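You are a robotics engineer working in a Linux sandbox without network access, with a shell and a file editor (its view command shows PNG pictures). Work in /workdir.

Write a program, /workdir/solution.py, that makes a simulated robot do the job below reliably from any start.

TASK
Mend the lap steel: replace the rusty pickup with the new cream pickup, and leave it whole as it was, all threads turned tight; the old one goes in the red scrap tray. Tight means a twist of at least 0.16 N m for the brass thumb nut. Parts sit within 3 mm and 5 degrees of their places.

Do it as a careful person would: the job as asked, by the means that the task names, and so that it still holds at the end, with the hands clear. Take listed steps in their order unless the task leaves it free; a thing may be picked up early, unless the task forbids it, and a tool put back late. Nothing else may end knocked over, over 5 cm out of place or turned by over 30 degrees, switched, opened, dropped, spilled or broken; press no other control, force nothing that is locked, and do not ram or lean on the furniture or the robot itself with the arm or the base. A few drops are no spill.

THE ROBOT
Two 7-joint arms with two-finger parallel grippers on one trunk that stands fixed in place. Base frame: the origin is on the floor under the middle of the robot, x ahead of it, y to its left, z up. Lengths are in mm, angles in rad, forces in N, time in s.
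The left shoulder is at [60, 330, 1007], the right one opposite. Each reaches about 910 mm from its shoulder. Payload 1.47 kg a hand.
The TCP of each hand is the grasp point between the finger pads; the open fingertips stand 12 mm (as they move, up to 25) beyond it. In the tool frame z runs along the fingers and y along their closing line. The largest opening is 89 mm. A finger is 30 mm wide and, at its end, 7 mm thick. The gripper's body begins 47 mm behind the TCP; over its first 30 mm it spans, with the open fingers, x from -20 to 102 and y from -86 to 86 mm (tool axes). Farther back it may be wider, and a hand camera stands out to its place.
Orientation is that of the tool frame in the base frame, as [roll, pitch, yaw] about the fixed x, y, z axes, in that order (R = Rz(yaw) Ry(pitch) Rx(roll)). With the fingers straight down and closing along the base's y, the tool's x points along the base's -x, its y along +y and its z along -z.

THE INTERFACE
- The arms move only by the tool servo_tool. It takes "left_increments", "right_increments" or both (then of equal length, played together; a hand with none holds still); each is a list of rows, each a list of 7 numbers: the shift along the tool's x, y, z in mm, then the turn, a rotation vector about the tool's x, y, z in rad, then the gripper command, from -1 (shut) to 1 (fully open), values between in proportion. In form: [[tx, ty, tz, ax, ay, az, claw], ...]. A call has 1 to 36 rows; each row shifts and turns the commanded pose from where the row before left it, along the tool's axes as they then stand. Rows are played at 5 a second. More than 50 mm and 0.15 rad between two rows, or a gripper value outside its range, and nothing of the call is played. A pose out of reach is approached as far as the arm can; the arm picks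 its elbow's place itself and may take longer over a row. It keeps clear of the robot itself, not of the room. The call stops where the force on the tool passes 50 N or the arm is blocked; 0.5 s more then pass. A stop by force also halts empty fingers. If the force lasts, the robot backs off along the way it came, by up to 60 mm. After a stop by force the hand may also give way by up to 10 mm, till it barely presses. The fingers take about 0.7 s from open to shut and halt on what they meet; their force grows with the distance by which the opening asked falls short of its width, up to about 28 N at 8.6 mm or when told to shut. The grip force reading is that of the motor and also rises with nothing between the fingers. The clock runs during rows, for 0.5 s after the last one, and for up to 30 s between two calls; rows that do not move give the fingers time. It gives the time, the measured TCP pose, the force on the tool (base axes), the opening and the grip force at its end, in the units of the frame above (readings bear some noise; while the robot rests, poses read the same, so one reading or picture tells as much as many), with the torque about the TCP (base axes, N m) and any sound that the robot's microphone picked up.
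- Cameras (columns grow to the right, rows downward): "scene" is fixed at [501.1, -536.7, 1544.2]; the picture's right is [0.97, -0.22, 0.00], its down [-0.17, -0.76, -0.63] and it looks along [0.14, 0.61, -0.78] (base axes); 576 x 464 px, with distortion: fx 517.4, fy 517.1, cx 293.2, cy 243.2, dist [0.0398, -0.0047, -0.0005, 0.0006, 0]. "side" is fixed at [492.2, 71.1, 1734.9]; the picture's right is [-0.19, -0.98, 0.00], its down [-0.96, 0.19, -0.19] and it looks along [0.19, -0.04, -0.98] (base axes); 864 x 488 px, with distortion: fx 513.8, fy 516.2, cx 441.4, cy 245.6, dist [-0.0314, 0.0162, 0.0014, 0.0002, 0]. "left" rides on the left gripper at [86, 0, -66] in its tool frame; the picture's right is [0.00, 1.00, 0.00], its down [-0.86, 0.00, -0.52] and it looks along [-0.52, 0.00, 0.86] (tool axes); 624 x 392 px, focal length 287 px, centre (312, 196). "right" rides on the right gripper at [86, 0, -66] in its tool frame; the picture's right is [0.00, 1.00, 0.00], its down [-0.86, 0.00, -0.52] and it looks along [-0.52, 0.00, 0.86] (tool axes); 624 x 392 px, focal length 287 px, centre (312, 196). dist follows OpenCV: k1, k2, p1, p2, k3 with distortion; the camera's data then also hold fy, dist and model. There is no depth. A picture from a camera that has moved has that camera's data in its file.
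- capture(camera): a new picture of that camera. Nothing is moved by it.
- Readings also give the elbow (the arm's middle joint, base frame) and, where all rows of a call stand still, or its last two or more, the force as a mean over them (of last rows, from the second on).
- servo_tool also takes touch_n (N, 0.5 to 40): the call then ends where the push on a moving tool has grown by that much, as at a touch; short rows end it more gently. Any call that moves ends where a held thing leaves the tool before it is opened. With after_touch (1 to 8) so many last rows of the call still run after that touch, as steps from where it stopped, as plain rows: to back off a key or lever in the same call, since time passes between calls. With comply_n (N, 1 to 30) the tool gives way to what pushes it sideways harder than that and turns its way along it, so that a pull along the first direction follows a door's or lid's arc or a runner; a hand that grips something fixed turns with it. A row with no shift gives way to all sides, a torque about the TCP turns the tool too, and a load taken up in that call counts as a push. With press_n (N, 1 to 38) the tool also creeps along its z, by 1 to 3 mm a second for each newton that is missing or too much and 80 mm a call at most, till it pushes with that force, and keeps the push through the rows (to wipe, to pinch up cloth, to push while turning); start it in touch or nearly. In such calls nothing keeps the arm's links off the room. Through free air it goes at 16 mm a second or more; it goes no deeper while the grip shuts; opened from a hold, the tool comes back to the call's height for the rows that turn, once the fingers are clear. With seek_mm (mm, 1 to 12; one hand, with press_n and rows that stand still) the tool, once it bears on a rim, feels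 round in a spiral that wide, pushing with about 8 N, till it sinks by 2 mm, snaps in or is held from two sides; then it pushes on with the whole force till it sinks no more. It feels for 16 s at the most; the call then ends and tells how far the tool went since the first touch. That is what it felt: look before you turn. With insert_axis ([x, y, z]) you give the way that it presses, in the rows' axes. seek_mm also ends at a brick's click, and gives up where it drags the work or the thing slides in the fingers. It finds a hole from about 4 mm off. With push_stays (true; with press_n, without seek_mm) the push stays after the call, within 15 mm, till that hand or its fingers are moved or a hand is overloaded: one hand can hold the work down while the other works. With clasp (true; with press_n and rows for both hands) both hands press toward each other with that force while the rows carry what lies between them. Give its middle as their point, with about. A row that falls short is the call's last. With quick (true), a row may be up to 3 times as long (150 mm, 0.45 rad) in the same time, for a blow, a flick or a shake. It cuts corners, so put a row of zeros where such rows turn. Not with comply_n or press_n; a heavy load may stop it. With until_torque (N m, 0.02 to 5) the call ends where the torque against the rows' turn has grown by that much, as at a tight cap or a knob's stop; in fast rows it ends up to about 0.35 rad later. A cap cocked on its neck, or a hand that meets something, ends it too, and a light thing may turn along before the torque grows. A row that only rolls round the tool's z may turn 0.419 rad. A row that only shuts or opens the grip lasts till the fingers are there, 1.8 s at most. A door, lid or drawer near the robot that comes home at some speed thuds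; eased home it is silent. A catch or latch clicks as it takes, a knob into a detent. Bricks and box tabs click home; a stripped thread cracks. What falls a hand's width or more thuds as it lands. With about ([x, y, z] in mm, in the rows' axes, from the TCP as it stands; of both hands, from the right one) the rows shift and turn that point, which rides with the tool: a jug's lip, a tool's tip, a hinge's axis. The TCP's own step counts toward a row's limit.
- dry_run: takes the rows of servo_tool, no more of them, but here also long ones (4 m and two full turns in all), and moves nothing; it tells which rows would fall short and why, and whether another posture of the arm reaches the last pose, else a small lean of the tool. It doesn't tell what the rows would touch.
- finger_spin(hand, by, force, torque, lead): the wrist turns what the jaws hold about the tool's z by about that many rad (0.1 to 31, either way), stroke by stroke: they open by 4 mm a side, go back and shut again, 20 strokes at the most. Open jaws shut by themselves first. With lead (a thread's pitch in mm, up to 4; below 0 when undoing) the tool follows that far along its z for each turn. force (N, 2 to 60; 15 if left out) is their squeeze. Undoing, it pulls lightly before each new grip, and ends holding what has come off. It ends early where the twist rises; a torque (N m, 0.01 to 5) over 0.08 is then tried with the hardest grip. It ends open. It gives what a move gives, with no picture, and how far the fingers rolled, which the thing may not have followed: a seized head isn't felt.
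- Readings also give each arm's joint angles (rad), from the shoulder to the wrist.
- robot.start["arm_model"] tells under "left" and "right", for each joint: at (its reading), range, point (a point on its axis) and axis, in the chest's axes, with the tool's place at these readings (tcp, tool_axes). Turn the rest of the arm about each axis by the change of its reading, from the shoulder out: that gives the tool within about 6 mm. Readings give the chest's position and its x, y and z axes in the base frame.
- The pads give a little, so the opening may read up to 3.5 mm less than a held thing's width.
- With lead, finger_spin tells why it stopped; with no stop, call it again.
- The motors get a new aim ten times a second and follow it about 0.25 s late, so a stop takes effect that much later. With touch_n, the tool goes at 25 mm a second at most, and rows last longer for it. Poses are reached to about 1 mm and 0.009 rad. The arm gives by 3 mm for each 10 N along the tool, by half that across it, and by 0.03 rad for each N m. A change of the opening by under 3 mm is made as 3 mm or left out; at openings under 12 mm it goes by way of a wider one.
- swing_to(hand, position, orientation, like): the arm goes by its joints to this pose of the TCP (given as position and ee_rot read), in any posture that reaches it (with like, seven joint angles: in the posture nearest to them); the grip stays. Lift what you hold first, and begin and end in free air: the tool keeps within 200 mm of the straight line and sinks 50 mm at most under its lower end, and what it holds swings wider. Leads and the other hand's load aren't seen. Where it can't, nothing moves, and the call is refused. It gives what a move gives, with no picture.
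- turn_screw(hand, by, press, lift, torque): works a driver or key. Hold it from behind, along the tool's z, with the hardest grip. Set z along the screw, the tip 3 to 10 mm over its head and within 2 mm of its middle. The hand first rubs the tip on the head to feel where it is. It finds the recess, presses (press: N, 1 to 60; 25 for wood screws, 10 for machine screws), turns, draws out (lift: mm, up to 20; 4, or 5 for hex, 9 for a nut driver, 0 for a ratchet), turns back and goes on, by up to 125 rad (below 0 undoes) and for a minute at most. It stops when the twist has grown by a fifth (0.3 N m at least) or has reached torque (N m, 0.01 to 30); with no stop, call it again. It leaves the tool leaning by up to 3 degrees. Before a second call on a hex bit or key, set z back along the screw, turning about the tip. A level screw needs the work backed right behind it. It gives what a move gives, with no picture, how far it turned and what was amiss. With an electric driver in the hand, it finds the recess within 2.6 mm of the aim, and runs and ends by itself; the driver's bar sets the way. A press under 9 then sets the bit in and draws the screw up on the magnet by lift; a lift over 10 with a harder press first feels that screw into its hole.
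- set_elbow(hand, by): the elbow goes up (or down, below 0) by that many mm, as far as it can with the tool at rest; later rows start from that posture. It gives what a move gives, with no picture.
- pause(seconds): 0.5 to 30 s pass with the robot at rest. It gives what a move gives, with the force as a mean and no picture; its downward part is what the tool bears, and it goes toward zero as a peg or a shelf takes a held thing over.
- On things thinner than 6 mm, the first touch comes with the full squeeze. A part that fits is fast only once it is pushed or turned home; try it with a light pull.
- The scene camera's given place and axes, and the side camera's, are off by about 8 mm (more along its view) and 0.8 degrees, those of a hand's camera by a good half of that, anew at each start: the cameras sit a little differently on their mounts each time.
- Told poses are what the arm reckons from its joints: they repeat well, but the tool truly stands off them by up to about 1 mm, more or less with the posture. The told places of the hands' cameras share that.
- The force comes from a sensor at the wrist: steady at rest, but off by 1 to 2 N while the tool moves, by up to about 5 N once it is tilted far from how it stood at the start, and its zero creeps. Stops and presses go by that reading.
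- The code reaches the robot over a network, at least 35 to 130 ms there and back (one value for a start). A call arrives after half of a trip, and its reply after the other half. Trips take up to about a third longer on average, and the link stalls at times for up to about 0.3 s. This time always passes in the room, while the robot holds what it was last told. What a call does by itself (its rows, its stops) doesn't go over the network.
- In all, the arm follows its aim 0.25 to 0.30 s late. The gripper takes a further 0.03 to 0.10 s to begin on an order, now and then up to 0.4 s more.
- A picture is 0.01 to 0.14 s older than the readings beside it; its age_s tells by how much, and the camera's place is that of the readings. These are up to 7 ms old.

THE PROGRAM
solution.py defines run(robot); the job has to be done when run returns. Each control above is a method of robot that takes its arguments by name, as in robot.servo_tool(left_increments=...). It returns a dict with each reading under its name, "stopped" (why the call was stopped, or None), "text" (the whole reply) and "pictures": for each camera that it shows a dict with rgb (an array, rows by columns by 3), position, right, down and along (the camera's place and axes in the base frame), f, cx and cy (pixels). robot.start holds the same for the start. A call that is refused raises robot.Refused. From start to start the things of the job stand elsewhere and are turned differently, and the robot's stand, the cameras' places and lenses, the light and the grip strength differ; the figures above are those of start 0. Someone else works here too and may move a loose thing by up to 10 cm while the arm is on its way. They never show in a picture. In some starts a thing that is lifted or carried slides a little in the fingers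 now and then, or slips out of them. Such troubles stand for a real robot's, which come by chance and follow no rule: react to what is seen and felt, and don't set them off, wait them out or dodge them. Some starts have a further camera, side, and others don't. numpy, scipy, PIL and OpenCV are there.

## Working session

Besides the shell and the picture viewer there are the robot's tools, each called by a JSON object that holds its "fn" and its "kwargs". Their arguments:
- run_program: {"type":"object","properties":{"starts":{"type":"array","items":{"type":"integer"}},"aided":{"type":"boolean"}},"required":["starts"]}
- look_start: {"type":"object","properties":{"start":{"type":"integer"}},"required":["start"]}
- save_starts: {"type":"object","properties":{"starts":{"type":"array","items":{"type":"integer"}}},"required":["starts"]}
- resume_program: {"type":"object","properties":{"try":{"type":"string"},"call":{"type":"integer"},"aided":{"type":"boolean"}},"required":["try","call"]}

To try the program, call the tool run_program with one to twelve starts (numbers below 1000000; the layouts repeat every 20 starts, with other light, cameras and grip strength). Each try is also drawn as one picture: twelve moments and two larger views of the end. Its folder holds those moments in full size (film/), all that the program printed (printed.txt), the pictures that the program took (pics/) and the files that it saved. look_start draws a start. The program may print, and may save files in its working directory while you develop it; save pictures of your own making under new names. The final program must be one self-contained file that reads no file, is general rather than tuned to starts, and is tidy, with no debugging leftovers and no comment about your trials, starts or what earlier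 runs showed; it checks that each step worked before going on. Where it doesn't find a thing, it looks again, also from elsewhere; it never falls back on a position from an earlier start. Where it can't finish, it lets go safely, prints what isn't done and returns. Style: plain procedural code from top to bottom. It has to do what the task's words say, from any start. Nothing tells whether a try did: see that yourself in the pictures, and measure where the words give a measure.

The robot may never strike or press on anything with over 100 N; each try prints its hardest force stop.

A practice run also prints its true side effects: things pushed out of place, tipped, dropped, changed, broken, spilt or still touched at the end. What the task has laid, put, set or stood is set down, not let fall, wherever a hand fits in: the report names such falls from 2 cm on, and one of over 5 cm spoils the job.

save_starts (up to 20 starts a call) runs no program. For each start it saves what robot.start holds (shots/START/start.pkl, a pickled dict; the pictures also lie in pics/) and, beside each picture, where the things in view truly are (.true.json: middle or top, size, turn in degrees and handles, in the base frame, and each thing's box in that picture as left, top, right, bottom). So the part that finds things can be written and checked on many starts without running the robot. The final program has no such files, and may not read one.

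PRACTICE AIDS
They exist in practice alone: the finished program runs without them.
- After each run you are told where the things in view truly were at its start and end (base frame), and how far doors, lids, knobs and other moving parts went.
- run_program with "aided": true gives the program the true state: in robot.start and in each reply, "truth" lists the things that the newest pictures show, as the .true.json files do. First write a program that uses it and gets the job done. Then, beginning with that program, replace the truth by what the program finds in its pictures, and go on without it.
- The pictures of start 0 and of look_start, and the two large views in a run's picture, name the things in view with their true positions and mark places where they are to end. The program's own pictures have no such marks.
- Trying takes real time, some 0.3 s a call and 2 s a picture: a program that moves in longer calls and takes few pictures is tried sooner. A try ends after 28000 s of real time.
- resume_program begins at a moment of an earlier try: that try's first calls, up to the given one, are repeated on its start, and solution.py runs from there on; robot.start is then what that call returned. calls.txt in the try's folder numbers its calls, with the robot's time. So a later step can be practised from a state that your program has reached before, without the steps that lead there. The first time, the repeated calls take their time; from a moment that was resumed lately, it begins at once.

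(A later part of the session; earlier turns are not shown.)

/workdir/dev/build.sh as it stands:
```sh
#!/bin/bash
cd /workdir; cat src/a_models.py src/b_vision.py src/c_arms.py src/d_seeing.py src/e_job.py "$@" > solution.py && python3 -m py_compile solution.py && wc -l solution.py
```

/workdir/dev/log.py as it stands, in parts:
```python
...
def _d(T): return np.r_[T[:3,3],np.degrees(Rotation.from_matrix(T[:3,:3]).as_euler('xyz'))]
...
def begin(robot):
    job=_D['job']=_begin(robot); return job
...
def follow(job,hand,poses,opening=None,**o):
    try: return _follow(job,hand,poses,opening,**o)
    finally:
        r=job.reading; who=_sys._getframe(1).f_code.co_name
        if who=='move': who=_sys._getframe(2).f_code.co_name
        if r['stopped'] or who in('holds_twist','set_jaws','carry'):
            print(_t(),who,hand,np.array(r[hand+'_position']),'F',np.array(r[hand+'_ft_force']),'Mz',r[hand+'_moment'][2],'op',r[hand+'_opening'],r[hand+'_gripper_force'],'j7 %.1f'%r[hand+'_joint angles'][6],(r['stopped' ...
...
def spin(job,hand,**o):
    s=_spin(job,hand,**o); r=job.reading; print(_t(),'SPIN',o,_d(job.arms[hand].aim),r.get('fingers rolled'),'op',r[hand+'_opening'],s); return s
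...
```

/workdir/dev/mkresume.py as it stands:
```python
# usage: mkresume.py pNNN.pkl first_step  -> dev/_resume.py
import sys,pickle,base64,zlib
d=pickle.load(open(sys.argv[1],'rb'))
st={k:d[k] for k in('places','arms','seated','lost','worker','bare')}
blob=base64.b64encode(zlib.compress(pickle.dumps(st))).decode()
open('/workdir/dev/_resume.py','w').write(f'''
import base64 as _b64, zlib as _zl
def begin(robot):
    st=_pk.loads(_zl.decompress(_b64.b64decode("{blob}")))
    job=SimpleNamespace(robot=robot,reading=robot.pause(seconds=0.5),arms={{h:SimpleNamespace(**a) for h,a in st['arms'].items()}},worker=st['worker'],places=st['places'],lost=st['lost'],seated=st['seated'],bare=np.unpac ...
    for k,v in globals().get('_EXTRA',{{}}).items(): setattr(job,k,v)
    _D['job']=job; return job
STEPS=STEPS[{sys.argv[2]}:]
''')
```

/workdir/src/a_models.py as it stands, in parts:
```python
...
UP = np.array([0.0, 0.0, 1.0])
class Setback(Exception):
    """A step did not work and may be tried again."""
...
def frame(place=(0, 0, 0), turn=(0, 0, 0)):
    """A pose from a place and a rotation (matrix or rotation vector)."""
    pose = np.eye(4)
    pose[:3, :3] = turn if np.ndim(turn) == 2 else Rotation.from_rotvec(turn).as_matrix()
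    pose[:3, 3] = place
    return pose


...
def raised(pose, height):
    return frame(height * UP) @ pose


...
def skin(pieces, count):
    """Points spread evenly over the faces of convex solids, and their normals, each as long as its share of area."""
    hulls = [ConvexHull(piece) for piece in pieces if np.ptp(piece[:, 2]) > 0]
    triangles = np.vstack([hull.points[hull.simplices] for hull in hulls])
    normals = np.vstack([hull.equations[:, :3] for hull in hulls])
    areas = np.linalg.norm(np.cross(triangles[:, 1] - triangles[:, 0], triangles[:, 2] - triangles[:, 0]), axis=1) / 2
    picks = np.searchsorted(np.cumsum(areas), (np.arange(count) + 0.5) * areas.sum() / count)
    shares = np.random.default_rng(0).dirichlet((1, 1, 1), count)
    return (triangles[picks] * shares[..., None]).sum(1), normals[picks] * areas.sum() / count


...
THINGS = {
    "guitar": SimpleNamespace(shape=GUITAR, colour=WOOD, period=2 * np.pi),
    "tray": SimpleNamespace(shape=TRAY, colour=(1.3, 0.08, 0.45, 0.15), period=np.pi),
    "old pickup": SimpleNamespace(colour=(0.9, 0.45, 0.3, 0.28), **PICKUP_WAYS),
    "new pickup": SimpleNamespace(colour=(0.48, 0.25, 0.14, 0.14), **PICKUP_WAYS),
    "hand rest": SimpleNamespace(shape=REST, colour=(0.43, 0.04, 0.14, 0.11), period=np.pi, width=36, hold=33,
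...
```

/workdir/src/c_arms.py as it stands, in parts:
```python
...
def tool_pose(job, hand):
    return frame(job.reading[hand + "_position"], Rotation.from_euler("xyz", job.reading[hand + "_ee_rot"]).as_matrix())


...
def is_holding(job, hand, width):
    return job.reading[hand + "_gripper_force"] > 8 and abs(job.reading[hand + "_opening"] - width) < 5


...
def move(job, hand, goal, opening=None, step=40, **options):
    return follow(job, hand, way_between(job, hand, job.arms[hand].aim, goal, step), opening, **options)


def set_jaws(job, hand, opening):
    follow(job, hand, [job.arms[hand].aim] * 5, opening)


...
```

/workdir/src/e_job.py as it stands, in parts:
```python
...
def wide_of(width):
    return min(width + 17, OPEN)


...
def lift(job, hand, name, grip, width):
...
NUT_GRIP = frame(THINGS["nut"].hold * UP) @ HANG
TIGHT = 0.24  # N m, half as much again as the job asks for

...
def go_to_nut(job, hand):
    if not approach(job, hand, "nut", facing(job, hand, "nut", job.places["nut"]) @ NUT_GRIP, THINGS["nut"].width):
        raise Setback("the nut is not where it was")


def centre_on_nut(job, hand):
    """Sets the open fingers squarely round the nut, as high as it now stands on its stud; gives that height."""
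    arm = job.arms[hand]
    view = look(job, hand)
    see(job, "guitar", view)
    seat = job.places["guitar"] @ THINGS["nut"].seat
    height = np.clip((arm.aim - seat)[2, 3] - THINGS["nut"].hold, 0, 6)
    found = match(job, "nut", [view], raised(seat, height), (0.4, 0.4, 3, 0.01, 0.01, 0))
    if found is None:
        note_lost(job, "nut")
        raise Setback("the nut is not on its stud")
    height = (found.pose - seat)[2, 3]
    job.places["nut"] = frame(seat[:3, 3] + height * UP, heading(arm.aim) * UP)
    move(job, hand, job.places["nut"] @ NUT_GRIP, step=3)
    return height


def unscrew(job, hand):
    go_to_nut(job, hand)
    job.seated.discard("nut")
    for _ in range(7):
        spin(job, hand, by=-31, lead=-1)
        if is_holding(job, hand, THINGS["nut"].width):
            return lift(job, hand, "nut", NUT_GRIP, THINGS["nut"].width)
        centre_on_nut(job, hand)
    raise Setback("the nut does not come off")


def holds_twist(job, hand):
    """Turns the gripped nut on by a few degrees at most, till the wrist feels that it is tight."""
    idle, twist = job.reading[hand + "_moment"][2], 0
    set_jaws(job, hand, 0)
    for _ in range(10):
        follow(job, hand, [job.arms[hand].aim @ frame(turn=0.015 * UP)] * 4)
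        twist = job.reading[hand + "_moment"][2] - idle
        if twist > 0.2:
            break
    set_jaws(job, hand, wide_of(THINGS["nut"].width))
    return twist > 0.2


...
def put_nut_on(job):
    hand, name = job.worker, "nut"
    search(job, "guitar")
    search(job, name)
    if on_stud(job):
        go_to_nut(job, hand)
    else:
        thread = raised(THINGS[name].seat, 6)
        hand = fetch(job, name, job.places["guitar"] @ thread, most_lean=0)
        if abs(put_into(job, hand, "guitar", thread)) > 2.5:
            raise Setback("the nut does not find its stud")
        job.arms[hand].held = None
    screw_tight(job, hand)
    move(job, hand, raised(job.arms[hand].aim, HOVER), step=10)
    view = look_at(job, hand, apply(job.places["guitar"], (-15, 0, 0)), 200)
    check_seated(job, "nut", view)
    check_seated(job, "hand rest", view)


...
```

View /workdir/v/m1.png

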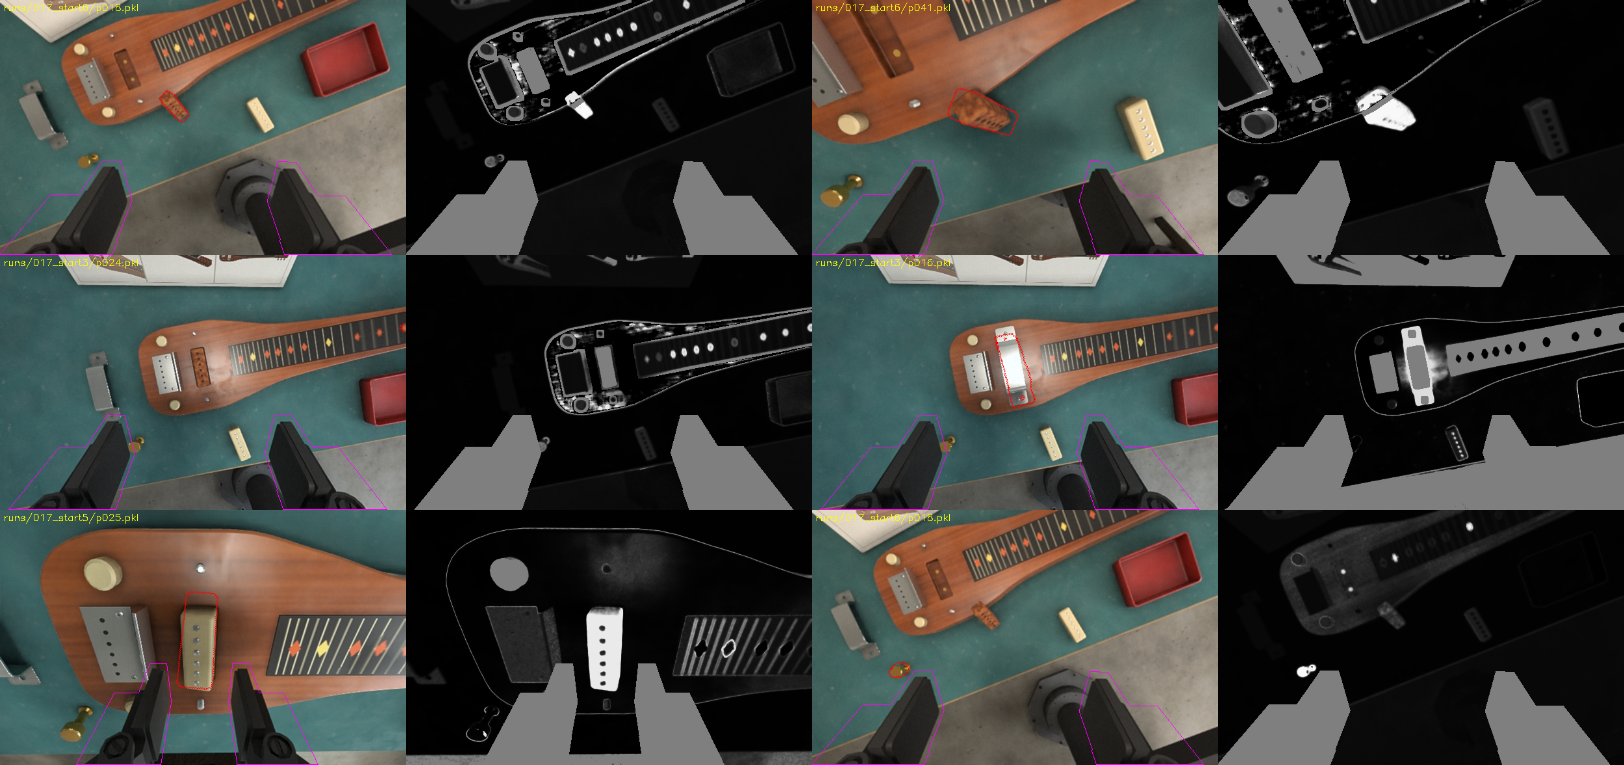

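{"fn": "run_program", "kwargs": {"starts": [0,1,3,6], "aided": true}}

```text
start 0: the program crashed; ended at 282 s after 52 calls; force stops 0; side effects: ls rest is still touched; picture: runs/018_start0/film.png
truly, at the start (base frame, mm): new cream pickup middle [594.0, -16.0, 751.0], turned 176.0 degrees; chrome hand rest middle [735.0, 200.0, 794.0], turned -90.0 degrees; brass thumb nut middle [671.0, 200.0, 803.0], turned -90.0 degrees; rusty pickup middle [735.0, 200.0, 783.0], turned -90.0 degrees; scrap top [595.0, -200.0, 744.0], turned -90.0 degrees; red scrap tray middle [595.0, -200.0, 755.0], turned -90.0 degrees; lap steel guitar middle [735.0, -82.0, 768.0], turned -90.0 degrees
truly, at the end (base frame, mm): new cream pickup middle [594.0, -16.0, 751.0], turned 176.0 degrees; chrome hand rest middle [734.0, 200.0, 809.0], turned -90.0 degrees; brass thumb nut middle [578.0, 274.0, 759.0], turned -85.0 degrees; rusty pickup middle [735.0, 200.0, 783.0], turned -90.0 degrees; scrap top [595.0, -200.0, 744.0], turned -90.0 degrees; lap steel guitar middle [735.0, -81.0, 768.0], turned -90.0 degrees; leaflet middle [995.0, 100.0, 873.0], turned -81.0 degrees; red scrap tray middle [595.0, -200.0, 755.0], turned -90.0 degrees
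_Qhull.__init__
scipy.spatial._qhull.QhullError: QH6154 Qhull precision error: Initial simplex is flat (facet 1 is coplanar with the interior point)

While executing:  | qhull i Qt
Options selected for Qhull 2020.2.r 2020/08/31:
  run-id 174056053  incidence  Qtriangulate  _pre-merge  _zero-centrum
  _max-width  6  Error-roundoff 8.3e-14  _one-merge 5.8e-13
  _near-inside 2.9e-12  Visible-distance 1.7e-13  U-max-coplanar 1.7e-13
  Width-outside 3.3e-13  _wide-facet 9.9e-13  _maxoutside 6.6e-13

The input to qhull appears to be less than 3 dimensional, or a
computation has overflowed.

Qhull could not construct a clearly convex simplex from points:
- p2(v4):   -68 -0.78    28
- p12(v3):   -66    -3    28
- p23(v2):   -63 1.7e-15    29
- p0(v1):   -69 1.8e-15    28

The center point is coplanar with a facet, or a vertex is coplanar
with a neighboring facet.  The maximum round off error for
computing distances is 8.3e-14.  The center point, facets and distances
to the center point are as follows:

center point   -66.23   -0.944    28.43

facet p12 p23 p0 distance=    0
facet p2 p23 p0 distance= 7.1e-15
facet p2 p12 p0 distance= 7.1e-15
facet p2 p12 p23 distance= 7.1e-15

These points either have a maximum or minimum x-coordinate, or
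they maximize the determinant for k coordinates.  Trial points
are first selected from points that maximize a coordinate.

The min and max coordinates for each dimension are:
  0:     -68.5  -2.225e-308  difference= 68.5
  1:        -3         3  difference=    6
  2:     28.31     28.61  difference= 0.2999

If the input should be full dimensional, you have several options that
may determine an initial simplex:
  - use 'QJ'  to joggle the input and make it full dimensional
  - use 'QbB' to scale the points to the unit cube
  - use 'QR0' to randomly rotate the input for different maximum points
  - use 'Qs'  to search all points for the initial simplex
  - use 'En'  to specify a maximum roundoff error less than 8.3e-14.
  - trace execution with 'T3' to see the determinant for each point.

If the input is lower dimensional:
  - use 'QJ' to joggle the input and make it full dimensional
  - use 'Qbk:0Bk:0' to delete coordinate k from the input.  You should
    pick the coordinate with the least range.  The hull will have the
    correct topology.
  - determine the flat containing the points, rotate the points
    into a coordinate plane, and delete the other coordinates.
  - add one or more points to make the input full dimensional.

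start 1: the program crashed; ended at 279 s after 52 calls; force stops 0; side effects: ls rest is still touched; picture: runs/018_start1/film.png
truly, at the start (base frame, mm): new cream pickup middle [569.0, -168.0, 751.0], turned -10.0 degrees; chrome hand rest middle [735.0, 100.0, 794.0], turned -90.0 degrees; brass thumb nut middle [671.0, 100.0, 803.0], turned -90.0 degrees; rusty pickup middle [735.0, 100.0, 783.0], turned -90.0 degrees; scrap top [595.0, -300.0, 744.0], turned -90.0 degrees; red scrap tray middle [595.0, -300.0, 755.0], turned -90.0 degrees
truly, at the end (base frame, mm): new cream pickup middle [569.0, -168.0, 751.0], turned -10.0 degrees; chrome hand rest middle [734.0, 99.0, 808.0], turned -90.0 degrees; brass thumb nut middle [578.0, 171.0, 759.0], turned -87.0 degrees; rusty pickup middle [735.0, 99.0, 783.0], turned -90.0 degrees; scrap top [595.0, -300.0, 744.0], turned -90.0 degrees; lap steel guitar middle [735.0, -182.0, 768.0], turned -90.0 degrees; leaflet middle [971.0, 11.0, 873.0], turned -86.0 degrees; red scrap tray middle [595.0, -300.0, 755.0], turned -90.0 degrees
hull.__init__
scipy.spatial._qhull.QhullError: QH6154 Qhull precision error: Initial simplex is flat (facet 1 is coplanar with the interior point)

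While executing:  | qhull i Qt
Options selected for Qhull 2020.2.r 2020/08/31:
  run-id 174089667  incidence  Qtriangulate  _pre-merge  _zero-centrum
  _max-width  6  Error-roundoff 8.1e-14  _one-merge 5.7e-13
  _near-inside 2.8e-12  Visible-distance 1.6e-13  U-max-coplanar 1.6e-13
  Width-outside 3.2e-13  _wide-facet 9.7e-13  _maxoutside 6.5e-13

The input to qhull appears to be less than 3 dimensional, or a
computation has overflowed.

Qhull could not construct a clearly convex simplex from points:
- p7(v4):   -71   2.6    20
- p12(v3):   -69    -3    20
- p23(v2):   -66 3.3e-15    21
- p0(v1):   -72 3.6e-15    20

The center point is coplanar with a facet, or a vertex is coplanar
with a neighboring facet.  The maximum round off error for
computing distances is 8.1e-14.  The center point, facets and distances
to the center point are as follows:

center point    -69.8  -0.1005    20.32

facet p12 p23 p0 distance= -3.6e-15
facet p7 p23 p0 distance=    0
facet p7 p12 p0 distance= 3.6e-15
facet p7 p12 p23 distance= -3.6e-15

These points either have a maximum or minimum x-coordinate, or
they maximize the determinant for k coordinates.  Trial points
are first selected from points that maximize a coordinate.

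The min and max coordinates for each dimension are:
  0:    -72.38  -2.225e-308  difference= 72.38
  1:        -3         3  difference=    6
  2:      19.8     20.99  difference= 1.192

If the input should be full dimensional, you have several options that
may determine an initial simplex:
  - use 'QJ'  to joggle the input and make it full dimensional
  - use 'QbB' to scale the points to the unit cube
  - use 'QR0' to randomly rotate the input for different maximum points
  - use 'Qs'  to search all points for the initial simplex
  - use 'En'  to specify a maximum roundoff error less than 8.1e-14.
  - trace execution with 'T3' to see the determinant for each point.

If the input is lower dimensional:
  - use 'QJ' to joggle the input and make it full dimensional
  - use 'Qbk:0Bk:0' to delete coordinate k from the input.  You should
    pick the coordinate with the least range.  The hull will have the
    correct topology.
  - determine the flat containing the points, rotate the points
    into a coordinate plane, and delete the other coordinates.
  - add one or more points to make the input full dimensional.

start 3: the program crashed; ended at 541 s after 64 calls; force stops 0; side effects: ls rest is still touched; picture: runs/018_start3/film.png
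truly, at the start (base frame, mm): new cream pickup middle [558.0, 149.0, 751.0], turned -78.0 degrees; chrome hand rest middle [735.0, 200.0, 794.0], turned -90.0 degrees; brass thumb nut middle [671.0, 200.0, 803.0], turned -90.0 degrees; rusty pickup middle [735.0, 200.0, 783.0], turned -90.0 degrees; scrap top [595.0, -200.0, 744.0], turned -90.0 degrees; red scrap tray middle [595.0, -200.0, 755.0], turned -90.0 degrees
truly, at the end (base frame, mm): new cream pickup middle [558.0, 149.0, 751.0], turned -78.0 degrees; chrome hand rest middle [733.0, 199.0, 808.0], turned -90.0 degrees; brass thumb nut middle [580.0, 288.0, 759.0], turned -107.0 degrees; rusty pickup middle [733.0, 200.0, 783.0], turned -90.0 degrees; scrap top [595.0, -200.0, 744.0], turned -90.0 degrees; lap steel guitar middle [734.0, -82.0, 768.0], turned -90.0 degrees; leaflet middle [1000.0, 189.0, 873.0], turned -101.0 degrees; red scrap tray middle [595.0, -200.0, 755.0], turned -90.0 degrees
._Qhull.__init__
scipy.spatial._qhull.QhullError: QH6154 Qhull precision error: Initial simplex is flat (facet 1 is coplanar with the interior point)

While executing:  | qhull i Qt
Options selected for Qhull 2020.2.r 2020/08/31:
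  run-id 180207415  incidence  Qtriangulate  _pre-merge  _zero-centrum
  _max-width  6  Error-roundoff 8.3e-14  _one-merge 5.8e-13
  _near-inside 2.9e-12  Visible-distance 1.7e-13  U-max-coplanar 1.7e-13
  Width-outside 3.3e-13  _wide-facet 9.9e-13  _maxoutside 6.6e-13

The input to qhull appears to be less than 3 dimensional, or a
computation has overflowed.

Qhull could not construct a clearly convex simplex from points:
- p16(v4):   -64  -2.6    29
- p12(v3):   -66    -3    28
- p23(v2):   -63 -3e-14    29
- p0(v1):   -69 -3e-14    28

The center point is coplanar with a facet, or a vertex is coplanar
with a neighboring facet.  The maximum round off error for
computing distances is 8.3e-14.  The center point, facets and distances
to the center point are as follows:

center point   -65.13     -1.4    28.48

facet p12 p23 p0 distance= 3.6e-15
facet p16 p23 p0 distance=    0
facet p16 p12 p0 distance=    0
facet p16 p12 p23 distance= 7.1e-15

These points either have a maximum or minimum x-coordinate, or
they maximize the determinant for k coordinates.  Trial points
are first selected from points that maximize a coordinate.

The min and max coordinates for each dimension are:
  0:     -68.5  -2.225e-308  difference= 68.5
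  1:        -3         3  difference=    6
  2:     28.31     28.61  difference= 0.2999

If the input should be full dimensional, you have several options that
may determine an initial simplex:
  - use 'QJ'  to joggle the input and make it full dimensional
  - use 'QbB' to scale the points to the unit cube
  - use 'QR0' to randomly rotate the input for different maximum points
  - use 'Qs'  to search all points for the initial simplex
  - use 'En'  to specify a maximum roundoff error less than 8.3e-14.
  - trace execution with 'T3' to see the determinant for each point.

If the input is lower dimensional:
  - use 'QJ' to joggle the input and make it full dimensional
  - use 'Qbk:0Bk:0' to delete coordinate k from the input.  You should
    pick the coordinate with the least range.  The hull will have the
    correct topology.
  - determine the flat containing the points, rotate the points
    into a coordinate plane, and delete the other coordinates.
  - add one or more points to make the input full dimensional.

start 6: the program crashed; ended at 283 s after 52 calls; force stops 0; side effects: ls rest is still touched; picture: runs/018_start6/film.png
truly, at the start (base frame, mm): new cream pickup middle [558.0, -8.0, 751.0], turned 100.0 degrees; chrome hand rest middle [735.0, 200.0, 794.0], turned -90.0 degrees; brass thumb nut middle [671.0, 200.0, 803.0], turned -90.0 degrees; rusty pickup middle [735.0, 200.0, 783.0], turned -90.0 degrees; scrap top [595.0, -200.0, 744.0], turned -90.0 degrees; red scrap tray middle [595.0, -200.0, 755.0], turned -90.0 degrees; lap steel guitar middle [735.0, -82.0, 768.0], turned -90.0 degrees
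truly, at the end (base frame, mm): new cream pickup middle [558.0, -8.0, 751.0], turned 100.0 degrees; chrome hand rest middle [735.0, 200.0, 808.0], turned -90.0 degrees; brass thumb nut middle [580.0, 287.0, 759.0], turned -83.0 degrees; rusty pickup middle [735.0, 200.0, 783.0], turned -90.0 degrees; scrap top [595.0, -200.0, 744.0], turned -90.0 degrees; lap steel guitar middle [735.0, -82.0, 768.0], turned -90.0 degrees; leaflet middle [972.0, 134.0, 873.0], turned -85.0 degrees; red scrap tray middle [595.0, -200.0, 755.0], turned -90.0 degrees
ll.__init__
scipy.spatial._qhull.QhullError: QH6154 Qhull precision error: Initial simplex is flat (facet 1 is coplanar with the interior point)

While executing:  | qhull i Qt
Options selected for Qhull 2020.2.r 2020/08/31:
  run-id 174829175  incidence  Qtriangulate  _pre-merge  _zero-centrum
  _max-width  6  Error-roundoff 8.3e-14  _one-merge 5.8e-13
  _near-inside 2.9e-12  Visible-distance 1.7e-13  U-max-coplanar 1.7e-13
  Width-outside 3.3e-13  _wide-facet 9.9e-13  _maxoutside 6.6e-13

The input to qhull appears to be less than 3 dimensional, or a
computation has overflowed.

Qhull could not construct a clearly convex simplex from points:
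- p16(v4):   -64  -2.6    29
- p12(v3):   -66    -3    28
- p23(v2):   -63 2.5e-14    29
- p0(v1):   -69 2.5e-14    28

The center point is coplanar with a facet, or a vertex is coplanar
with a neighboring facet.  The maximum round off error for
computing distances is 8.3e-14.  The center point, facets and distances
to the center point are as follows:

center point   -65.13   -1.399    28.48

facet p12 p23 p0 distance= 3.6e-15
facet p16 p23 p0 distance=    0
facet p16 p12 p0 distance= 3.6e-15
facet p16 p12 p23 distance= 1.1e-14

These points either have a maximum or minimum x-coordinate, or
they maximize the determinant for k coordinates.  Trial points
are first selected from points that maximize a coordinate.

The min and max coordinates for each dimension are:
  0:     -68.5  -2.225e-308  difference= 68.5
  1:        -3         3  difference=    6
  2:     28.31     28.61  difference= 0.2999

If the input should be full dimensional, you have several options that
may determine an initial simplex:
  - use 'QJ'  to joggle the input and make it full dimensional
  - use 'QbB' to scale the points to the unit cube
  - use 'QR0' to randomly rotate the input for different maximum points
  - use 'Qs'  to search all points for the initial simplex
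  - use 'En'  to specify a maximum roundoff error less than 8.3e-14.
  - trace execution with 'T3' to see the determinant for each point.

If the input is lower dimensional:
  - use 'QJ' to joggle the input and make it full dimensional
  - use 'Qbk:0Bk:0' to delete coordinate k from the input.  You should
    pick the coordinate with the least range.  The hull will have the
    correct topology.
  - determine the flat containing the points, rotate the points
    into a coordinate plane, and delete the other coordinates.
  - add one or more points to make the input full dimensional.
```

```bash
cd /workdir; sed -i 's/hulls = \[ConvexHull(piece) for piece in pieces if np.ptp(piece\[:, 2\]) > 0\]/hulls = [ConvexHull(piece) for piece in pieces if np.linalg.matrix_rank(piece - piece[0], 0.01) == 3]/' src/a_models.py; grep -n "matrix_rank" src/a_models.py; cut -c1-230 runs/018_start3/printed.txt | head -120
```

```text
139:    hulls = [ConvexHull(piece) for piece in pieces if np.linalg.matrix_rank(piece - piece[0], 0.01) == 3]
    0 STEP find the guitar
   30 LOOK 1 right look_at
       NO  tray [ 583.3 -201.5  740.     0.     0.    90. ] moved 8.7 sup 0.59 merit 21 marks -1.00 col -1.00 | true [595.0, -200.0, 740.0] -90.0 0
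       fit tray [ 593.  -201.5  739.    -0.     0.    90.1] moved 1.1 sup 1.00 merit 121 marks -1.00 col 0.78 | true [595.0, -200.0, 740.0] -90.0 0
   35 LOOK 2 right look_at
   41 LOOK 3 right look_at
   46 LOOK 4 right look_at
       fit tray [ 596.3 -206.5  734.4   -0.2   -1.9   90.7] moved 7.6 sup 0.80 merit 149 marks -1.00 col 0.91 | true [595.0, -200.0, 740.0] -90.0 0
       fit tray [ 592.5 -201.1  734.9    0.2    0.3   90.1] moved 4.2 sup 1.00 merit 235 marks -1.00 col 0.84 | true [595.0, -200.0, 740.0] -90.0 0
       fit tray [ 592.9 -196.4  735.6   -0.2    0.2   90.2] moved 6.2 sup 0.99 merit 249 marks -1.00 col 0.90 | true [595.0, -200.0, 740.0] -90.0 0
   46 MOUNT [-0.5 -4.6 -6.9] [-12.9   1.6   0.7] tray [ 595.7 -200.9  740.     0.    -0.    90.3] cost 17
   55 LOOK 5 left look_at
       fit guitar [731.7 204.9 781.5   0.1   0.   -0.4] moved 18.6 sup 0.98 merit 577 marks 0.96 col 0.56 
   58 LOOK 6 left look_at
   62 LOOK 7 left look_at
   66 LOOK 8 left look_at
       fit guitar [730.7 198.  780.   -0.7   0.8  -0.5] moved 7.2 sup 0.98 merit 544 marks 0.99 col 0.68 
       fit guitar [733.3 202.9 779.1   0.6   0.6  -0.3] moved 3.6 sup 0.98 merit 669 marks 0.99 col 0.74 
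       fit guitar [737.3 202.3 780.3   0.5  -0.5  -0.6] moved 6.3 sup 0.99 merit 451 marks 0.98 col 0.75 
   66 MOUNT [ 1.1  1.1 -2.9] [12.3  9.4  0.7] guitar [734.6 199.3 782.   -0.    0.   -0.3] cost 15
   66 STEP take the nut off
   69 LOOK 9 left approach
       fit guitar [733.9 198.4 781.6  -0.   -0.1  -0.4] moved 1.2 sup 0.98 merit 496 marks 0.95 col 0.70 
  139 SPIN {'by': -31, 'lead': -1} [ 670.9  199.7  835.5 -179.8   -0.2  168.1] -15.708 op 35.5 None
  139 LOOK 10 left centre_on_nut
       fit guitar [735.1 199.7 781.4   0.2  -0.1  -0.3] moved 1.8 sup 0.91 merit 453 marks 0.89 col 0.88 
       fit nut [671.3 199.9 785.7   0.1  -0.2  -0.3] moved 0.4 sup 0.99 merit 88 marks -1.00 col 0.87 | true [671.0, 200.0, 786.0] 90.0 0
  214 SPIN {'by': -31, 'lead': -1} [ 671.1  200.   838.2 -179.4   -0.2  168.3] -15.708 op 35.5 None
  214 LOOK 11 left centre_on_nut
       fit guitar [735.2 199.6 781.5   0.2  -0.1  -0.2] moved 0.2 sup 0.90 merit 468 marks 0.86 col 0.88 
       fit nut [671.4 199.7 788.4   0.1  -0.2  -0.2] moved 0.4 sup 0.98 merit 84 marks -1.00 col 0.88 | true [671.0, 200.0, 789.0] -91.0 0
  285 SPIN {'by': -31, 'lead': -1} [670.3 200.1 840.1 179.9   0.2  58.2] -10.664 op 35.5 None
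  285 LOOK 12 left centre_on_nut
       fit guitar [734.1 199.1 782.9   0.   -0.   -0.3] moved 1.9 sup 0.94 merit 363 marks 0.99 col 0.81 
       fit nut [669.8 199.5 790.2  -0.    0.3  -0.3] moved 0.5 sup 0.92 merit 74 marks -1.00 col 0.78 | true [671.0, 200.0, 790.0] 121.0 0
  328 SPIN {'by': -31, 'lead': -1} [ 669.6  199.6  840.5 -179.9    0.3    1.3] -1.798 op 35.5 it turns too hard, or the strokes slip, at about 0.41 N m
  328 LOOK 13 left centre_on_nut
       fit guitar [734.4 198.8 782.7  -0.1  -0.1  -0.2] moved 0.5 sup 0.99 merit 554 marks 0.99 col 0.70 
       fit nut [670.2 199.3 790.5  -0.2   0.   -0.2] moved 0.4 sup 0.93 merit 75 marks -1.00 col 0.83 | true [670.0, 200.0, 790.0] 120.0 0
  393 SPIN {'by': -31, 'lead': -1} [669.6 199.6 840.1 179.9   0.7  -1. ] -6.266 op 35.5 None
  393 LOOK 14 left centre_on_nut
       fit guitar [733.2 199.  782.4  -0.   -0.1  -0.2] moved 1.2 sup 1.00 merit 510 marks 1.00 col 0.69 
       fit nut [669.1 199.4 790.3  -0.2   0.   -0.2] moved 0.2 sup 0.96 merit 81 marks -1.00 col 0.82 | true [670.0, 200.0, 790.0] -116.0 0
  472 SPIN {'by': -31, 'lead': -1} [669.4 200.  841.7 179.8   1.   57.7] -10.489 op 35.5 None
  472 LOOK 15 left centre_on_nut
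       fit guitar [732.9 198.8 783.1  -0.1  -0.   -0.2] moved 0.8 sup 0.97 merit 401 marks 0.98 col 0.82 
       fit nut [668.8 199.  790.4  -0.1   0.4  -0.2] moved 0.7 sup 0.92 merit 73 marks -1.00 col 0.77 | true [669.0, 200.0, 790.0] -90.0 0
  513 SPIN {'by': -31, 'lead': -1} [668.5 198.4 844.9 179.9   0.3 167.5] -5.079 op 23.6 it has come off its thread and is still held
  520 carry left [578.6 288.2 830.3] F [ 0.5  0.1 -0.8] Mz 0.01 op 23.6 27.7 j7 -0.0  
  520 LOOK 16 left put_on_table
       fit nut [579.4 287.9 779.5  -0.2   0.3  -4.6] moved 1.4 sup 0.71 merit 21 marks -1.00 col 0.81 | true [579.0, 288.0, 777.0] -107.0 1
       fit nut [576.7 288.1 775.5  -0.3  -0.3  -4.6] moved 4.9 sup 0.98 merit 51 marks -1.00 col 0.85 | true [579.0, 288.0, 777.0] -107.0 1
  526 lower left [579.8 287.9 792.6] F [ 0.   0.4 -0.2] Mz 0.02 op 23.6 28.2 j7 -0.0 stopped in row 13 (left hand): the force on the tool changed 
  526 LOWER nut gap -1.6 aside [ 0.4 -0.3]
  528 set_jaws left [579.8 287.9 792.6] F [ 0.1  0.4 -0.3] Mz 0.03 op 40.9 0.0 j7 -0.0  
  530 LOOK 17 left release
       fit nut [578.7 287.5 738.3  -0.3  -0.4  -4.4] moved 0.3 sup 0.92 merit 50 marks -1.00 col 0.79 | true [580.0, 288.0, 740.0] -107.0 0
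  530 STEP take the hand rest off
  530 SQUARE left hand rest [  0.    0.   33.7 180.   -2.9   0. ]
  530 SQUARE right hand rest None
  534 LOOK 18 left approach
       fit guitar [732.3 199.4 782.1  -0.2   0.   -0. ] moved 1.4 sup 0.98 merit 688 marks 0.97 col 0.71 
  539 set_jaws left [732.  199.6 815.6] F [ 0.5 -0.1 -0.1] Mz 0.01 op 35.5 28.5 j7 0.2  
Traceback (most recent call last):
  File "solution.py", line 1337, in run
    if not attempt(job, *step):
           ~~~~~~~^^^^^^^^^^^^
  File "solution.py", line 1397, in attempt
    print(_t(),'STEP',what); return _att(job,what,*a)
                                    ~~~~^^^^^^^^^^^^^
  File "solution.py", line 1315, in attempt
    step(job, *arguments)
    ~~~~^^^^^^^^^^^^^^^^^
  File "solution.py", line 1209, in take_rest_off
    if put_into(job, hand, "guitar", stand) > 6:
       ~~~~~~~~^^^^^^^^^^^^^^^^^^^^^^^^^^^^
  File "solution.py", line 1110, in put_into
    bring(job, hand, facing(job, hand, name, before))
    ~~~~~^^^^^^^^^^^^^^^^^^^^^^^^^^^^^^^^^^^^^^^^^^^^
  File "solution.py", line 1064, in bring
    carry(job, hand, pose)
    ~~~~~^^^^^^^^^^^^^^^^^
  File "solution.py", line 571, in carry
    load = np.vstack([hand_points(arm.width), skin(part, 800)[0], *part])
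                                              ~~~~^^^^^^^^^^^
  File "solution.py", line 139, in skin
    hulls = [ConvexHull(piece) for piece in pieces if np.ptp(piece[:, 2]) > 0]
             ~~~~~~~~~~^^^^^^^
  File "scipy/spatial/_qhull.pyx", line 2492, in scipy.spatial._qhull.ConvexHull.__init__
  File "scipy/spatial/_qhull.pyx", line 356, in scipy.spatial._qhull._Qhull.__init__
scipy.spatial._qhull.QhullError: QH6154 Qhull precision error: Initial simplex is flat (facet 1 is coplanar with the interior point)

While executing:  | qhull i Qt
Options selected for Qhull 2020.2.r 2020/08/31:
  run-id 180207415  incidence  Qtriangulate  _pre-merge  _zero-centrum
  _max-width  6  Error-roundoff 8.3e-14  _one-merge 5.8e-13
  _near-inside 2.9e-12  Visible-distance 1.7e-13  U-max-coplanar 1.7e-13
  Width-outside 3.3e-13  _wide-facet 9.9e-13  _maxoutside 6.6e-13

The input to qhull appears to be less than 3 dimensional, or a
computation has overflowed.

Qhull could not construct a clearly convex simplex from points:
- p16(v4):   -64  -2.6    29
- p12(v3):   -66    -3    28
- p23(v2):   -63 -3e-14    29
- p0(v1):   -69 -3e-14    28

The center point is coplanar with a facet, or a vertex is coplanar
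with a neighboring facet.  The maximum round off error for
computing distances is 8.3e-14.  The center point, facets and distances
to the center point are as follows:

center point   -65.13     -1.4    28.48

facet p12 p23 p0 distance= 3.6e-15
```

```bash
cd /workdir; grep -n -i "spin" runs/018_start3/calls.txt | cut -c1-400; for s in 0 1 6; do echo; grep -E "SPIN|fit nut" runs/018_start$s/printed.txt | cut -c1-200; done; for s in 1 2 3 5 6 7; do echo; grep -E "SPIN.*-31" runs/017_start$s/printed.txt | cut -c1-200; done; ls runs/018_start3
```

```text
29:29 139.0 s finger_spin
32:32 214.5 s finger_spin
35:35 285.1 s finger_spin
38:38 328.3 s finger_spin
41:41 393.1 s finger_spin
44:44 472.1 s finger_spin
47:47 512.6 s finger_spin

  134 SPIN {'by': -31, 'lead': -1} [671.4 199.8 836.5 179.8  -0.5 167.7] -15.708 op 35.5 None
       fit nut [671.4 199.6 786.4  -0.   -0.    0.2] moved 0.7 sup 0.94 merit 79 marks -1.00 col 0.86 | true [671.0, 200.0, 786.0] 89.0 0
  209 SPIN {'by': -31, 'lead': -1} [ 671.4  200.2  839.9 -179.9   -0.1  167.5] -15.708 op 35.5 None
       fit nut [671.6 200.1 788.6   0.1   0.    0.2] moved 1.4 sup 0.93 merit 78 marks -1.00 col 0.86 | true [671.0, 200.0, 789.0] -91.0 0
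  255 SPIN {'by': -31, 'lead': -1} [ 670.8  200.2  843.9 -179.9    0.5  157.4] -9.25 op 23.5 it has come off its thread and is still held
       fit nut [576.2 279.3 780.6  -0.1  -0.1  -5.3] moved 1.4 sup 0.86 merit 42 marks -1.00 col 0.88 | true [578.0, 279.0, 781.0] -84.0 1
       fit nut [575.7 279.4 780.1  -0.2  -0.1  -5.3] moved 1.9 sup 0.86 merit 41 marks -1.00 col 0.88 | true [578.0, 279.0, 781.0] -84.0 1
       fit nut [576.8 274.3 739.1  -0.    0.2  -5.9] moved 5.2 sup 0.88 merit 48 marks -1.00 col 0.77 | true [578.0, 274.0, 740.0] -85.0 0

  134 SPIN {'by': -31, 'lead': -1} [ 671.   100.2  837.3 -179.3   -0.1  149.1] -15.533 op 35.6 None
       fit nut [671.7  99.2 786.3   0.   -0.2  -0.3] moved 1.5 sup 0.94 merit 73 marks -1.00 col 0.84 | true [671.0, 100.0, 786.0] 79.0 0
  207 SPIN {'by': -31, 'lead': -1} [ 671.2   99.8  839.3 -179.5   -0.3  149.2] -15.708 op 35.6 None
       fit nut [671.4  98.9 788.7   0.1  -0.1  -0.3] moved 1.2 sup 0.98 merit 78 marks -1.00 col 0.83 | true [671.0, 99.0, 789.0] -101.0 0
  252 SPIN {'by': -31, 'lead': -1} [ 670.4   99.6  846.3 -179.9    0.6  149.3] -9.425 op 23.9 it has come off its thread and is still held
       fit nut [577.4 170.4 780.   -0.2   0.3 -16.9] moved 0.5 sup 0.98 merit 49 marks -1.00 col 0.87 | true [577.0, 171.0, 779.0] -87.0 1
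       fit nut [576.2 170.8 778.5  -0.2  -0.  -16.9] moved 2.5 sup 1.00 merit 49 marks -1.00 col 0.88 | true [577.0, 171.0, 779.0] -87.0 1
       fit nut [577.9 170.5 740.2  -0.1   0.2 -16.8] moved 0.5 sup 0.97 merit 56 marks -1.00 col 0.78 | true [578.0, 171.0, 740.0] -87.0 0

  134 SPIN {'by': -31, 'lead': -1} [670.8 199.7 836.4 179.5  -0.1 167.9] -15.708 op 35.6 None
       fit nut [671.  199.5 786.1  -0.    0.   -0.2] moved 0.9 sup 0.90 merit 73 marks -1.00 col 0.87 | true [671.0, 199.0, 786.0] 90.0 0
  210 SPIN {'by': -31, 'lead': -1} [671.1 199.8 838.7 179.9   0.2 167.6] -15.708 op 35.6 None
       fit nut [671.1 199.6 788.4   0.1  -0.   -0.2] moved 0.9 sup 0.92 merit 78 marks -1.00 col 0.87 | true [671.0, 200.0, 789.0] -91.0 0
  255 SPIN {'by': -31, 'lead': -1} [670.8 200.1 844.6 179.8   0.4 167.9] -9.425 op 23.8 it has come off its thread and is still held
       fit nut [577.4 287.8 779.9   0.    0.5  -4.5] moved 0.9 sup 0.64 merit 15 marks -1.00 col 0.83 | true [578.0, 287.0, 779.0] -83.0 0
       fit nut [575.3 288.1 777.   -0.    0.1  -4.5] moved 3.9 sup 0.91 merit 46 marks -1.00 col 0.86 | true [578.0, 287.0, 779.0] -83.0 0
       fit nut [577.9 287.4 738.1  -0.   -0.   -4.3] moved 0.6 sup 0.86 merit 45 marks -1.00 col 0.81 | true [580.0, 287.0, 740.0] -83.0 0

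  123 SPIN {'by': -31, 'lead': -1} [ 671.3  100.2  837.2 -179.1   -0.4  149.8] -15.533 op 35.6 None
  197 SPIN {'by': -31, 'lead': -1} [ 671.1   99.6  839.9 -179.8    0.   149.9] -15.708 op 35.6 None
  242 SPIN {'by': -31, 'lead': -1} [ 671.1   99.   844.9 -179.5    0.3  149.9] -9.425 op 23.9 it has come off its thread and is still held

  124 SPIN {'by': -31, 'lead': -1} [671.  199.6 838.  179.3   0.6 167.5] -15.708 op 35.5 None
  198 SPIN {'by': -31, 'lead': -1} [670.5 199.3 840.4 179.5   0.3 167.2] -15.708 op 35.5 None
  243 SPIN {'by': -31, 'lead': -1} [669.8 199.1 845.8 179.8   0.2 167.3] -9.425 op 23.8 it has come off its thread and is still held

  126 SPIN {'by': -31, 'lead': -1} [ 670.5  200.   835.6 -179.8   -0.6  167.8] -15.708 op 35.5 None
  201 SPIN {'by': -31, 'lead': -1} [ 671.   200.3  837.7 -179.2    0.   167.3] -15.708 op 35.5 None
  285 SPIN {'by': -31, 'lead': -1} [ 671.2  200.5  839.5 -179.4    0.5   67.6] -13.98 op 35.5 None
  305 SPIN {'by': -31, 'lead': -1} [ 671.   200.9  844.8 -179.9   -0.1  167.3] -4.887 op 23.6 it has come off its thread and is still held

  124 SPIN {'by': -31, 'lead': -1} [670.8 249.9 835.4 179.5   0.3 172.6] -15.708 op 35.7 None
  198 SPIN {'by': -31, 'lead': -1} [ 671.4  250.5  838.8 -179.4    0.4  171.9] -15.708 op 35.7 None
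  257 SPIN {'by': -31, 'lead': -1} [ 670.5  251.   844.8 -179.6    0.3  172.3] -12.566 op 23.5 it has come off its thread and is still held

  127 SPIN {'by': -31, 'lead': -1} [ 670.3  200.1  836.5 -179.6    0.   168. ] -15.708 op 35.6 None
  203 SPIN {'by': -31, 'lead': -1} [ 671.1  200.   839.2 -179.4   -0.1  157.4] -15.533 op 35.6 None
  248 SPIN {'by': -31, 'lead': -1} [ 671.2  199.6  845.8 -179.7   -0.1  167.4] -9.599 op 23.8 it has come off its thread and is still held

  125 SPIN {'by': -31, 'lead': -1} [ 670.9  199.7  836.6 -179.2   -0.1  167.5] -15.708 op 35.7 None
  199 SPIN {'by': -31, 'lead': -1} [ 671.5  199.7  838.3 -179.8   -0.5  167.4] -15.708 op 35.7 None
  244 SPIN {'by': -31, 'lead': -1} [ 669.8  199.8  844.8 -179.6    0.2  167.3] -9.425 op 23.7 it has come off its thread and is still held
calls.txt
film
film.png
p001.pkl
p002.pkl
p003.pkl
p004.pkl
p005.pkl
p006.pkl
p007.pkl
p008.pkl
p009.pkl
p010.pkl
p011.pkl
p012.pkl
p013.pkl
p014.pkl
p015.pkl
p016.pkl
p017.pkl
p018.pkl
pics
printed.txt
solution.py
```

```bash
cd /workdir; sed -n 30,42p runs/018_start3/calls.txt; python3 dev/mkresume.py runs/018_start3/p012.pkl 1; cat > dev/x2.py <<'E'

def run(robot):
    job=begin(robot); hand='left'; arm=job.arms[hand]; arm.aim=tool_pose(job,hand)
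    def rep(s):
        r=job.reading; t=[x for x in robot.capture(camera='left').get('truth',[]) if 'nut' in x['name']]
        print(s,_d(tool_pose(job,hand)),r[hand+'_ft_force'],r[hand+'_moment'],r[hand+'_opening'],r['stopped'],[(x['centre'],x['foot_top_z'],x['yaw'],x['tilt']) for x in t])
    rep('start')
    set_jaws(job,hand,0); rep('shut')
    for i in range(6):
        follow(job,hand,[raised(arm.aim,1.2)]*3,touch_n=12); rep('pull')
    for i in range(3):
        follow(job,hand,[arm.aim@frame(turn=-0.1*UP*k) for k in (1,2,3,3,3)],touch_n=20); rep('turn')
E
dev/build.sh dev/log.py dev/_resume.py dev/x2.py
```

```text
30 139.1 s capture
31 140.2 s servo_tool
32 214.5 s finger_spin
33 214.6 s capture
34 215.7 s servo_tool
35 285.1 s finger_spin
36 285.2 s capture
37 286.3 s servo_tool
38 328.3 s finger_spin
39 328.5 s capture
40 329.6 s servo_tool
41 393.1 s finger_spin
42 393.2 s capture
1427 solution.py
```

{"fn": "resume_program", "kwargs": {"try": "018_start3", "call": 37, "aided": true}}

```text
start 3: the program ran to its end; ended at 304 s after 22 calls; force stops 0; side effects: ls nut is still touched; picture: runs/019_start3/film.png
truly, at the start (base frame, mm): new cream pickup middle [558.0, 149.0, 751.0], turned -78.0 degrees; chrome hand rest middle [735.0, 200.0, 794.0], turned -90.0 degrees; brass thumb nut middle [671.0, 200.0, 803.0], turned -90.0 degrees; rusty pickup middle [735.0, 200.0, 783.0], turned -90.0 degrees; scrap top [595.0, -200.0, 744.0], turned -90.0 degrees; red scrap tray middle [595.0, -200.0, 755.0], turned -90.0 degrees
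truly, at the end (base frame, mm): new cream pickup middle [558.0, 149.0, 751.0], turned -78.0 degrees; chrome hand rest middle [735.0, 200.0, 794.0], turned -90.0 degrees; brass thumb nut middle [670.0, 200.0, 815.0], turned 172.0 degrees; rusty pickup middle [735.0, 200.0, 783.0], turned -90.0 degrees; scrap top [595.0, -200.0, 744.0], turned -90.0 degrees; lap steel guitar middle [735.0, -82.0, 768.0], turned -90.0 degrees; leaflet middle [1000.0, 189.0, 873.0], turned -101.0 degrees; red scrap tray middle [595.0, -200.0, 755.0], turned -90.0 degrees
start [670.3 199.7 839.8 179.9   0.2  58.2] [0.3, 0.5, -0.3] [-0.07, 0.04, 0.0] 35.5 None [([671.0, 200.0, 809.0], [790.0, 827.0], 121.0, 0)]
  290 set_jaws left [670.4 199.4 840. ] F [-1.5  2.5  0.7] Mz 0.0 op 23.9 28.4 j7 1.2  
shut [670.4 199.4 840.  180.    0.2  58.3] [-1.5, 2.5, 0.7] [-0.03, 0.08, 0.0] 23.9 None [([671.0, 200.0, 809.0], [790.0, 827.0], 121.0, 0)]
pull [670.3 199.4 840.  180.    0.2  58.3] [0.1, 1.3, -0.1] [-0.03, 0.07, 0.02] 23.9 None [([671.0, 200.0, 809.0], [790.0, 827.0], 121.0, 0)]
pull [670.5 199.5 842.4 179.9   0.2  58.2] [0.1, 0.3, -1.4] [-0.03, 0.01, 0.0] 23.9 None [([671.0, 200.0, 811.0], [792.0, 830.0], 121.0, 0)]
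pull [670.4 199.7 842.7 179.9   0.2  58.2] [0.3, 0.4, -1.1] [-0.05, 0.04, 0.0] 23.9 None [([671.0, 200.0, 811.0], [793.0, 830.0], 121.0, 0)]
pull [670.3 199.5 844.1 179.9   0.2  58.2] [-0.1, 0.7, -1.3] [-0.1, -0.02, 0.0] 23.9 None [([671.0, 200.0, 813.0], [794.0, 831.0], 121.0, 0)]
pull [670.2 199.5 845.5 179.9   0.2  58.2] [-0.2, 0.6, -1.3] [-0.08, -0.03, 0.0] 23.9 None [([670.0, 200.0, 814.0], [795.0, 833.0], 121.0, 0)]
pull [670.  199.6 846.2 179.9   0.2  58.2] [-0.1, 0.7, -1.2] [-0.1, -0.02, -0.01] 23.9 None [([670.0, 200.0, 815.0], [796.0, 833.0], 121.0, 0)]
turn [669.6 199.1 846.5 179.9   0.2  75.6] [0.4, 0.4, -1.5] [-0.05, 0.06, 0.0] 23.9 None [([670.0, 199.0, 815.0], [796.0, 834.0], 138.0, 0)]
turn [ 670.   198.8  846.1 -179.8    0.    92.8] [-0.1, 0.1, -1.1] [-0.02, -0.02, 0.0] 23.9 None [([670.0, 199.0, 815.0], [796.0, 834.0], 155.0, 0)]
turn [ 670.1  199.5  846.1 -179.9    0.1  109.8] [0.4, 0.4, -1.3] [-0.05, 0.05, 0.0] 23.9 None [([670.0, 200.0, 815.0], [796.0, 834.0], 172.0, 0)]
```

```bash
cd /workdir; python3 - <<'E'
p='src/e_job.py'; s=open(p).read()
old=s[s.index("def unscrew("):s.index("def holds_twist(")]
new='''def comes_away(job, hand):
    """Grips the nut and pulls lightly; lets go again if the thread still holds it."""
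    set_jaws(job, hand, 0)
    if not move(job, hand, raised(job.arms[hand].aim, 6), step=1, touch_n=5):
        return True
    set_jaws(job, hand, wide_of(THINGS["nut"].width))
    centre_on_nut(job, hand)
    return False


def unscrew(job, hand):
    go_to_nut(job, hand)
    job.seated.discard("nut")
    height = centre_on_nut(job, hand)
    for _ in range(10):
        spin(job, hand, by=-np.clip(2 * np.pi * (THREAD + 0.5 - height), 5, 31), lead=-1)
        if not is_holding(job, hand, THINGS["nut"].width):
            height = centre_on_nut(job, hand)
            if height < THREAD - 0.7 or not comes_away(job, hand):
                continue
        return lift(job, hand, "nut", NUT_GRIP, THINGS["nut"].width)
    raise Setback("the nut does not come off")


'''
s=s.replace(old,new)
s=s.replace('''TIGHT = 0.24''','''THREAD = 6  # its length; the pitch is 1
TIGHT = 0.24''')
s=s.replace('THINGS["nut"].hold, 0, 6)','THINGS["nut"].hold, 0, THREAD)').replace('raised(THINGS[name].seat, 6)','raised(THINGS[name].seat, THREAD)')
s=s.replace("by=-np.clip(2 * np.pi * (THREAD + 0.5 - height), 5, 31)","by=-float(np.clip(2 * np.pi * (THREAD + 0.5 - height), 5, 31))")
open(p,'w').write(s)
E
dev/build.sh dev/log.py
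```

```text
1421 solution.py
```

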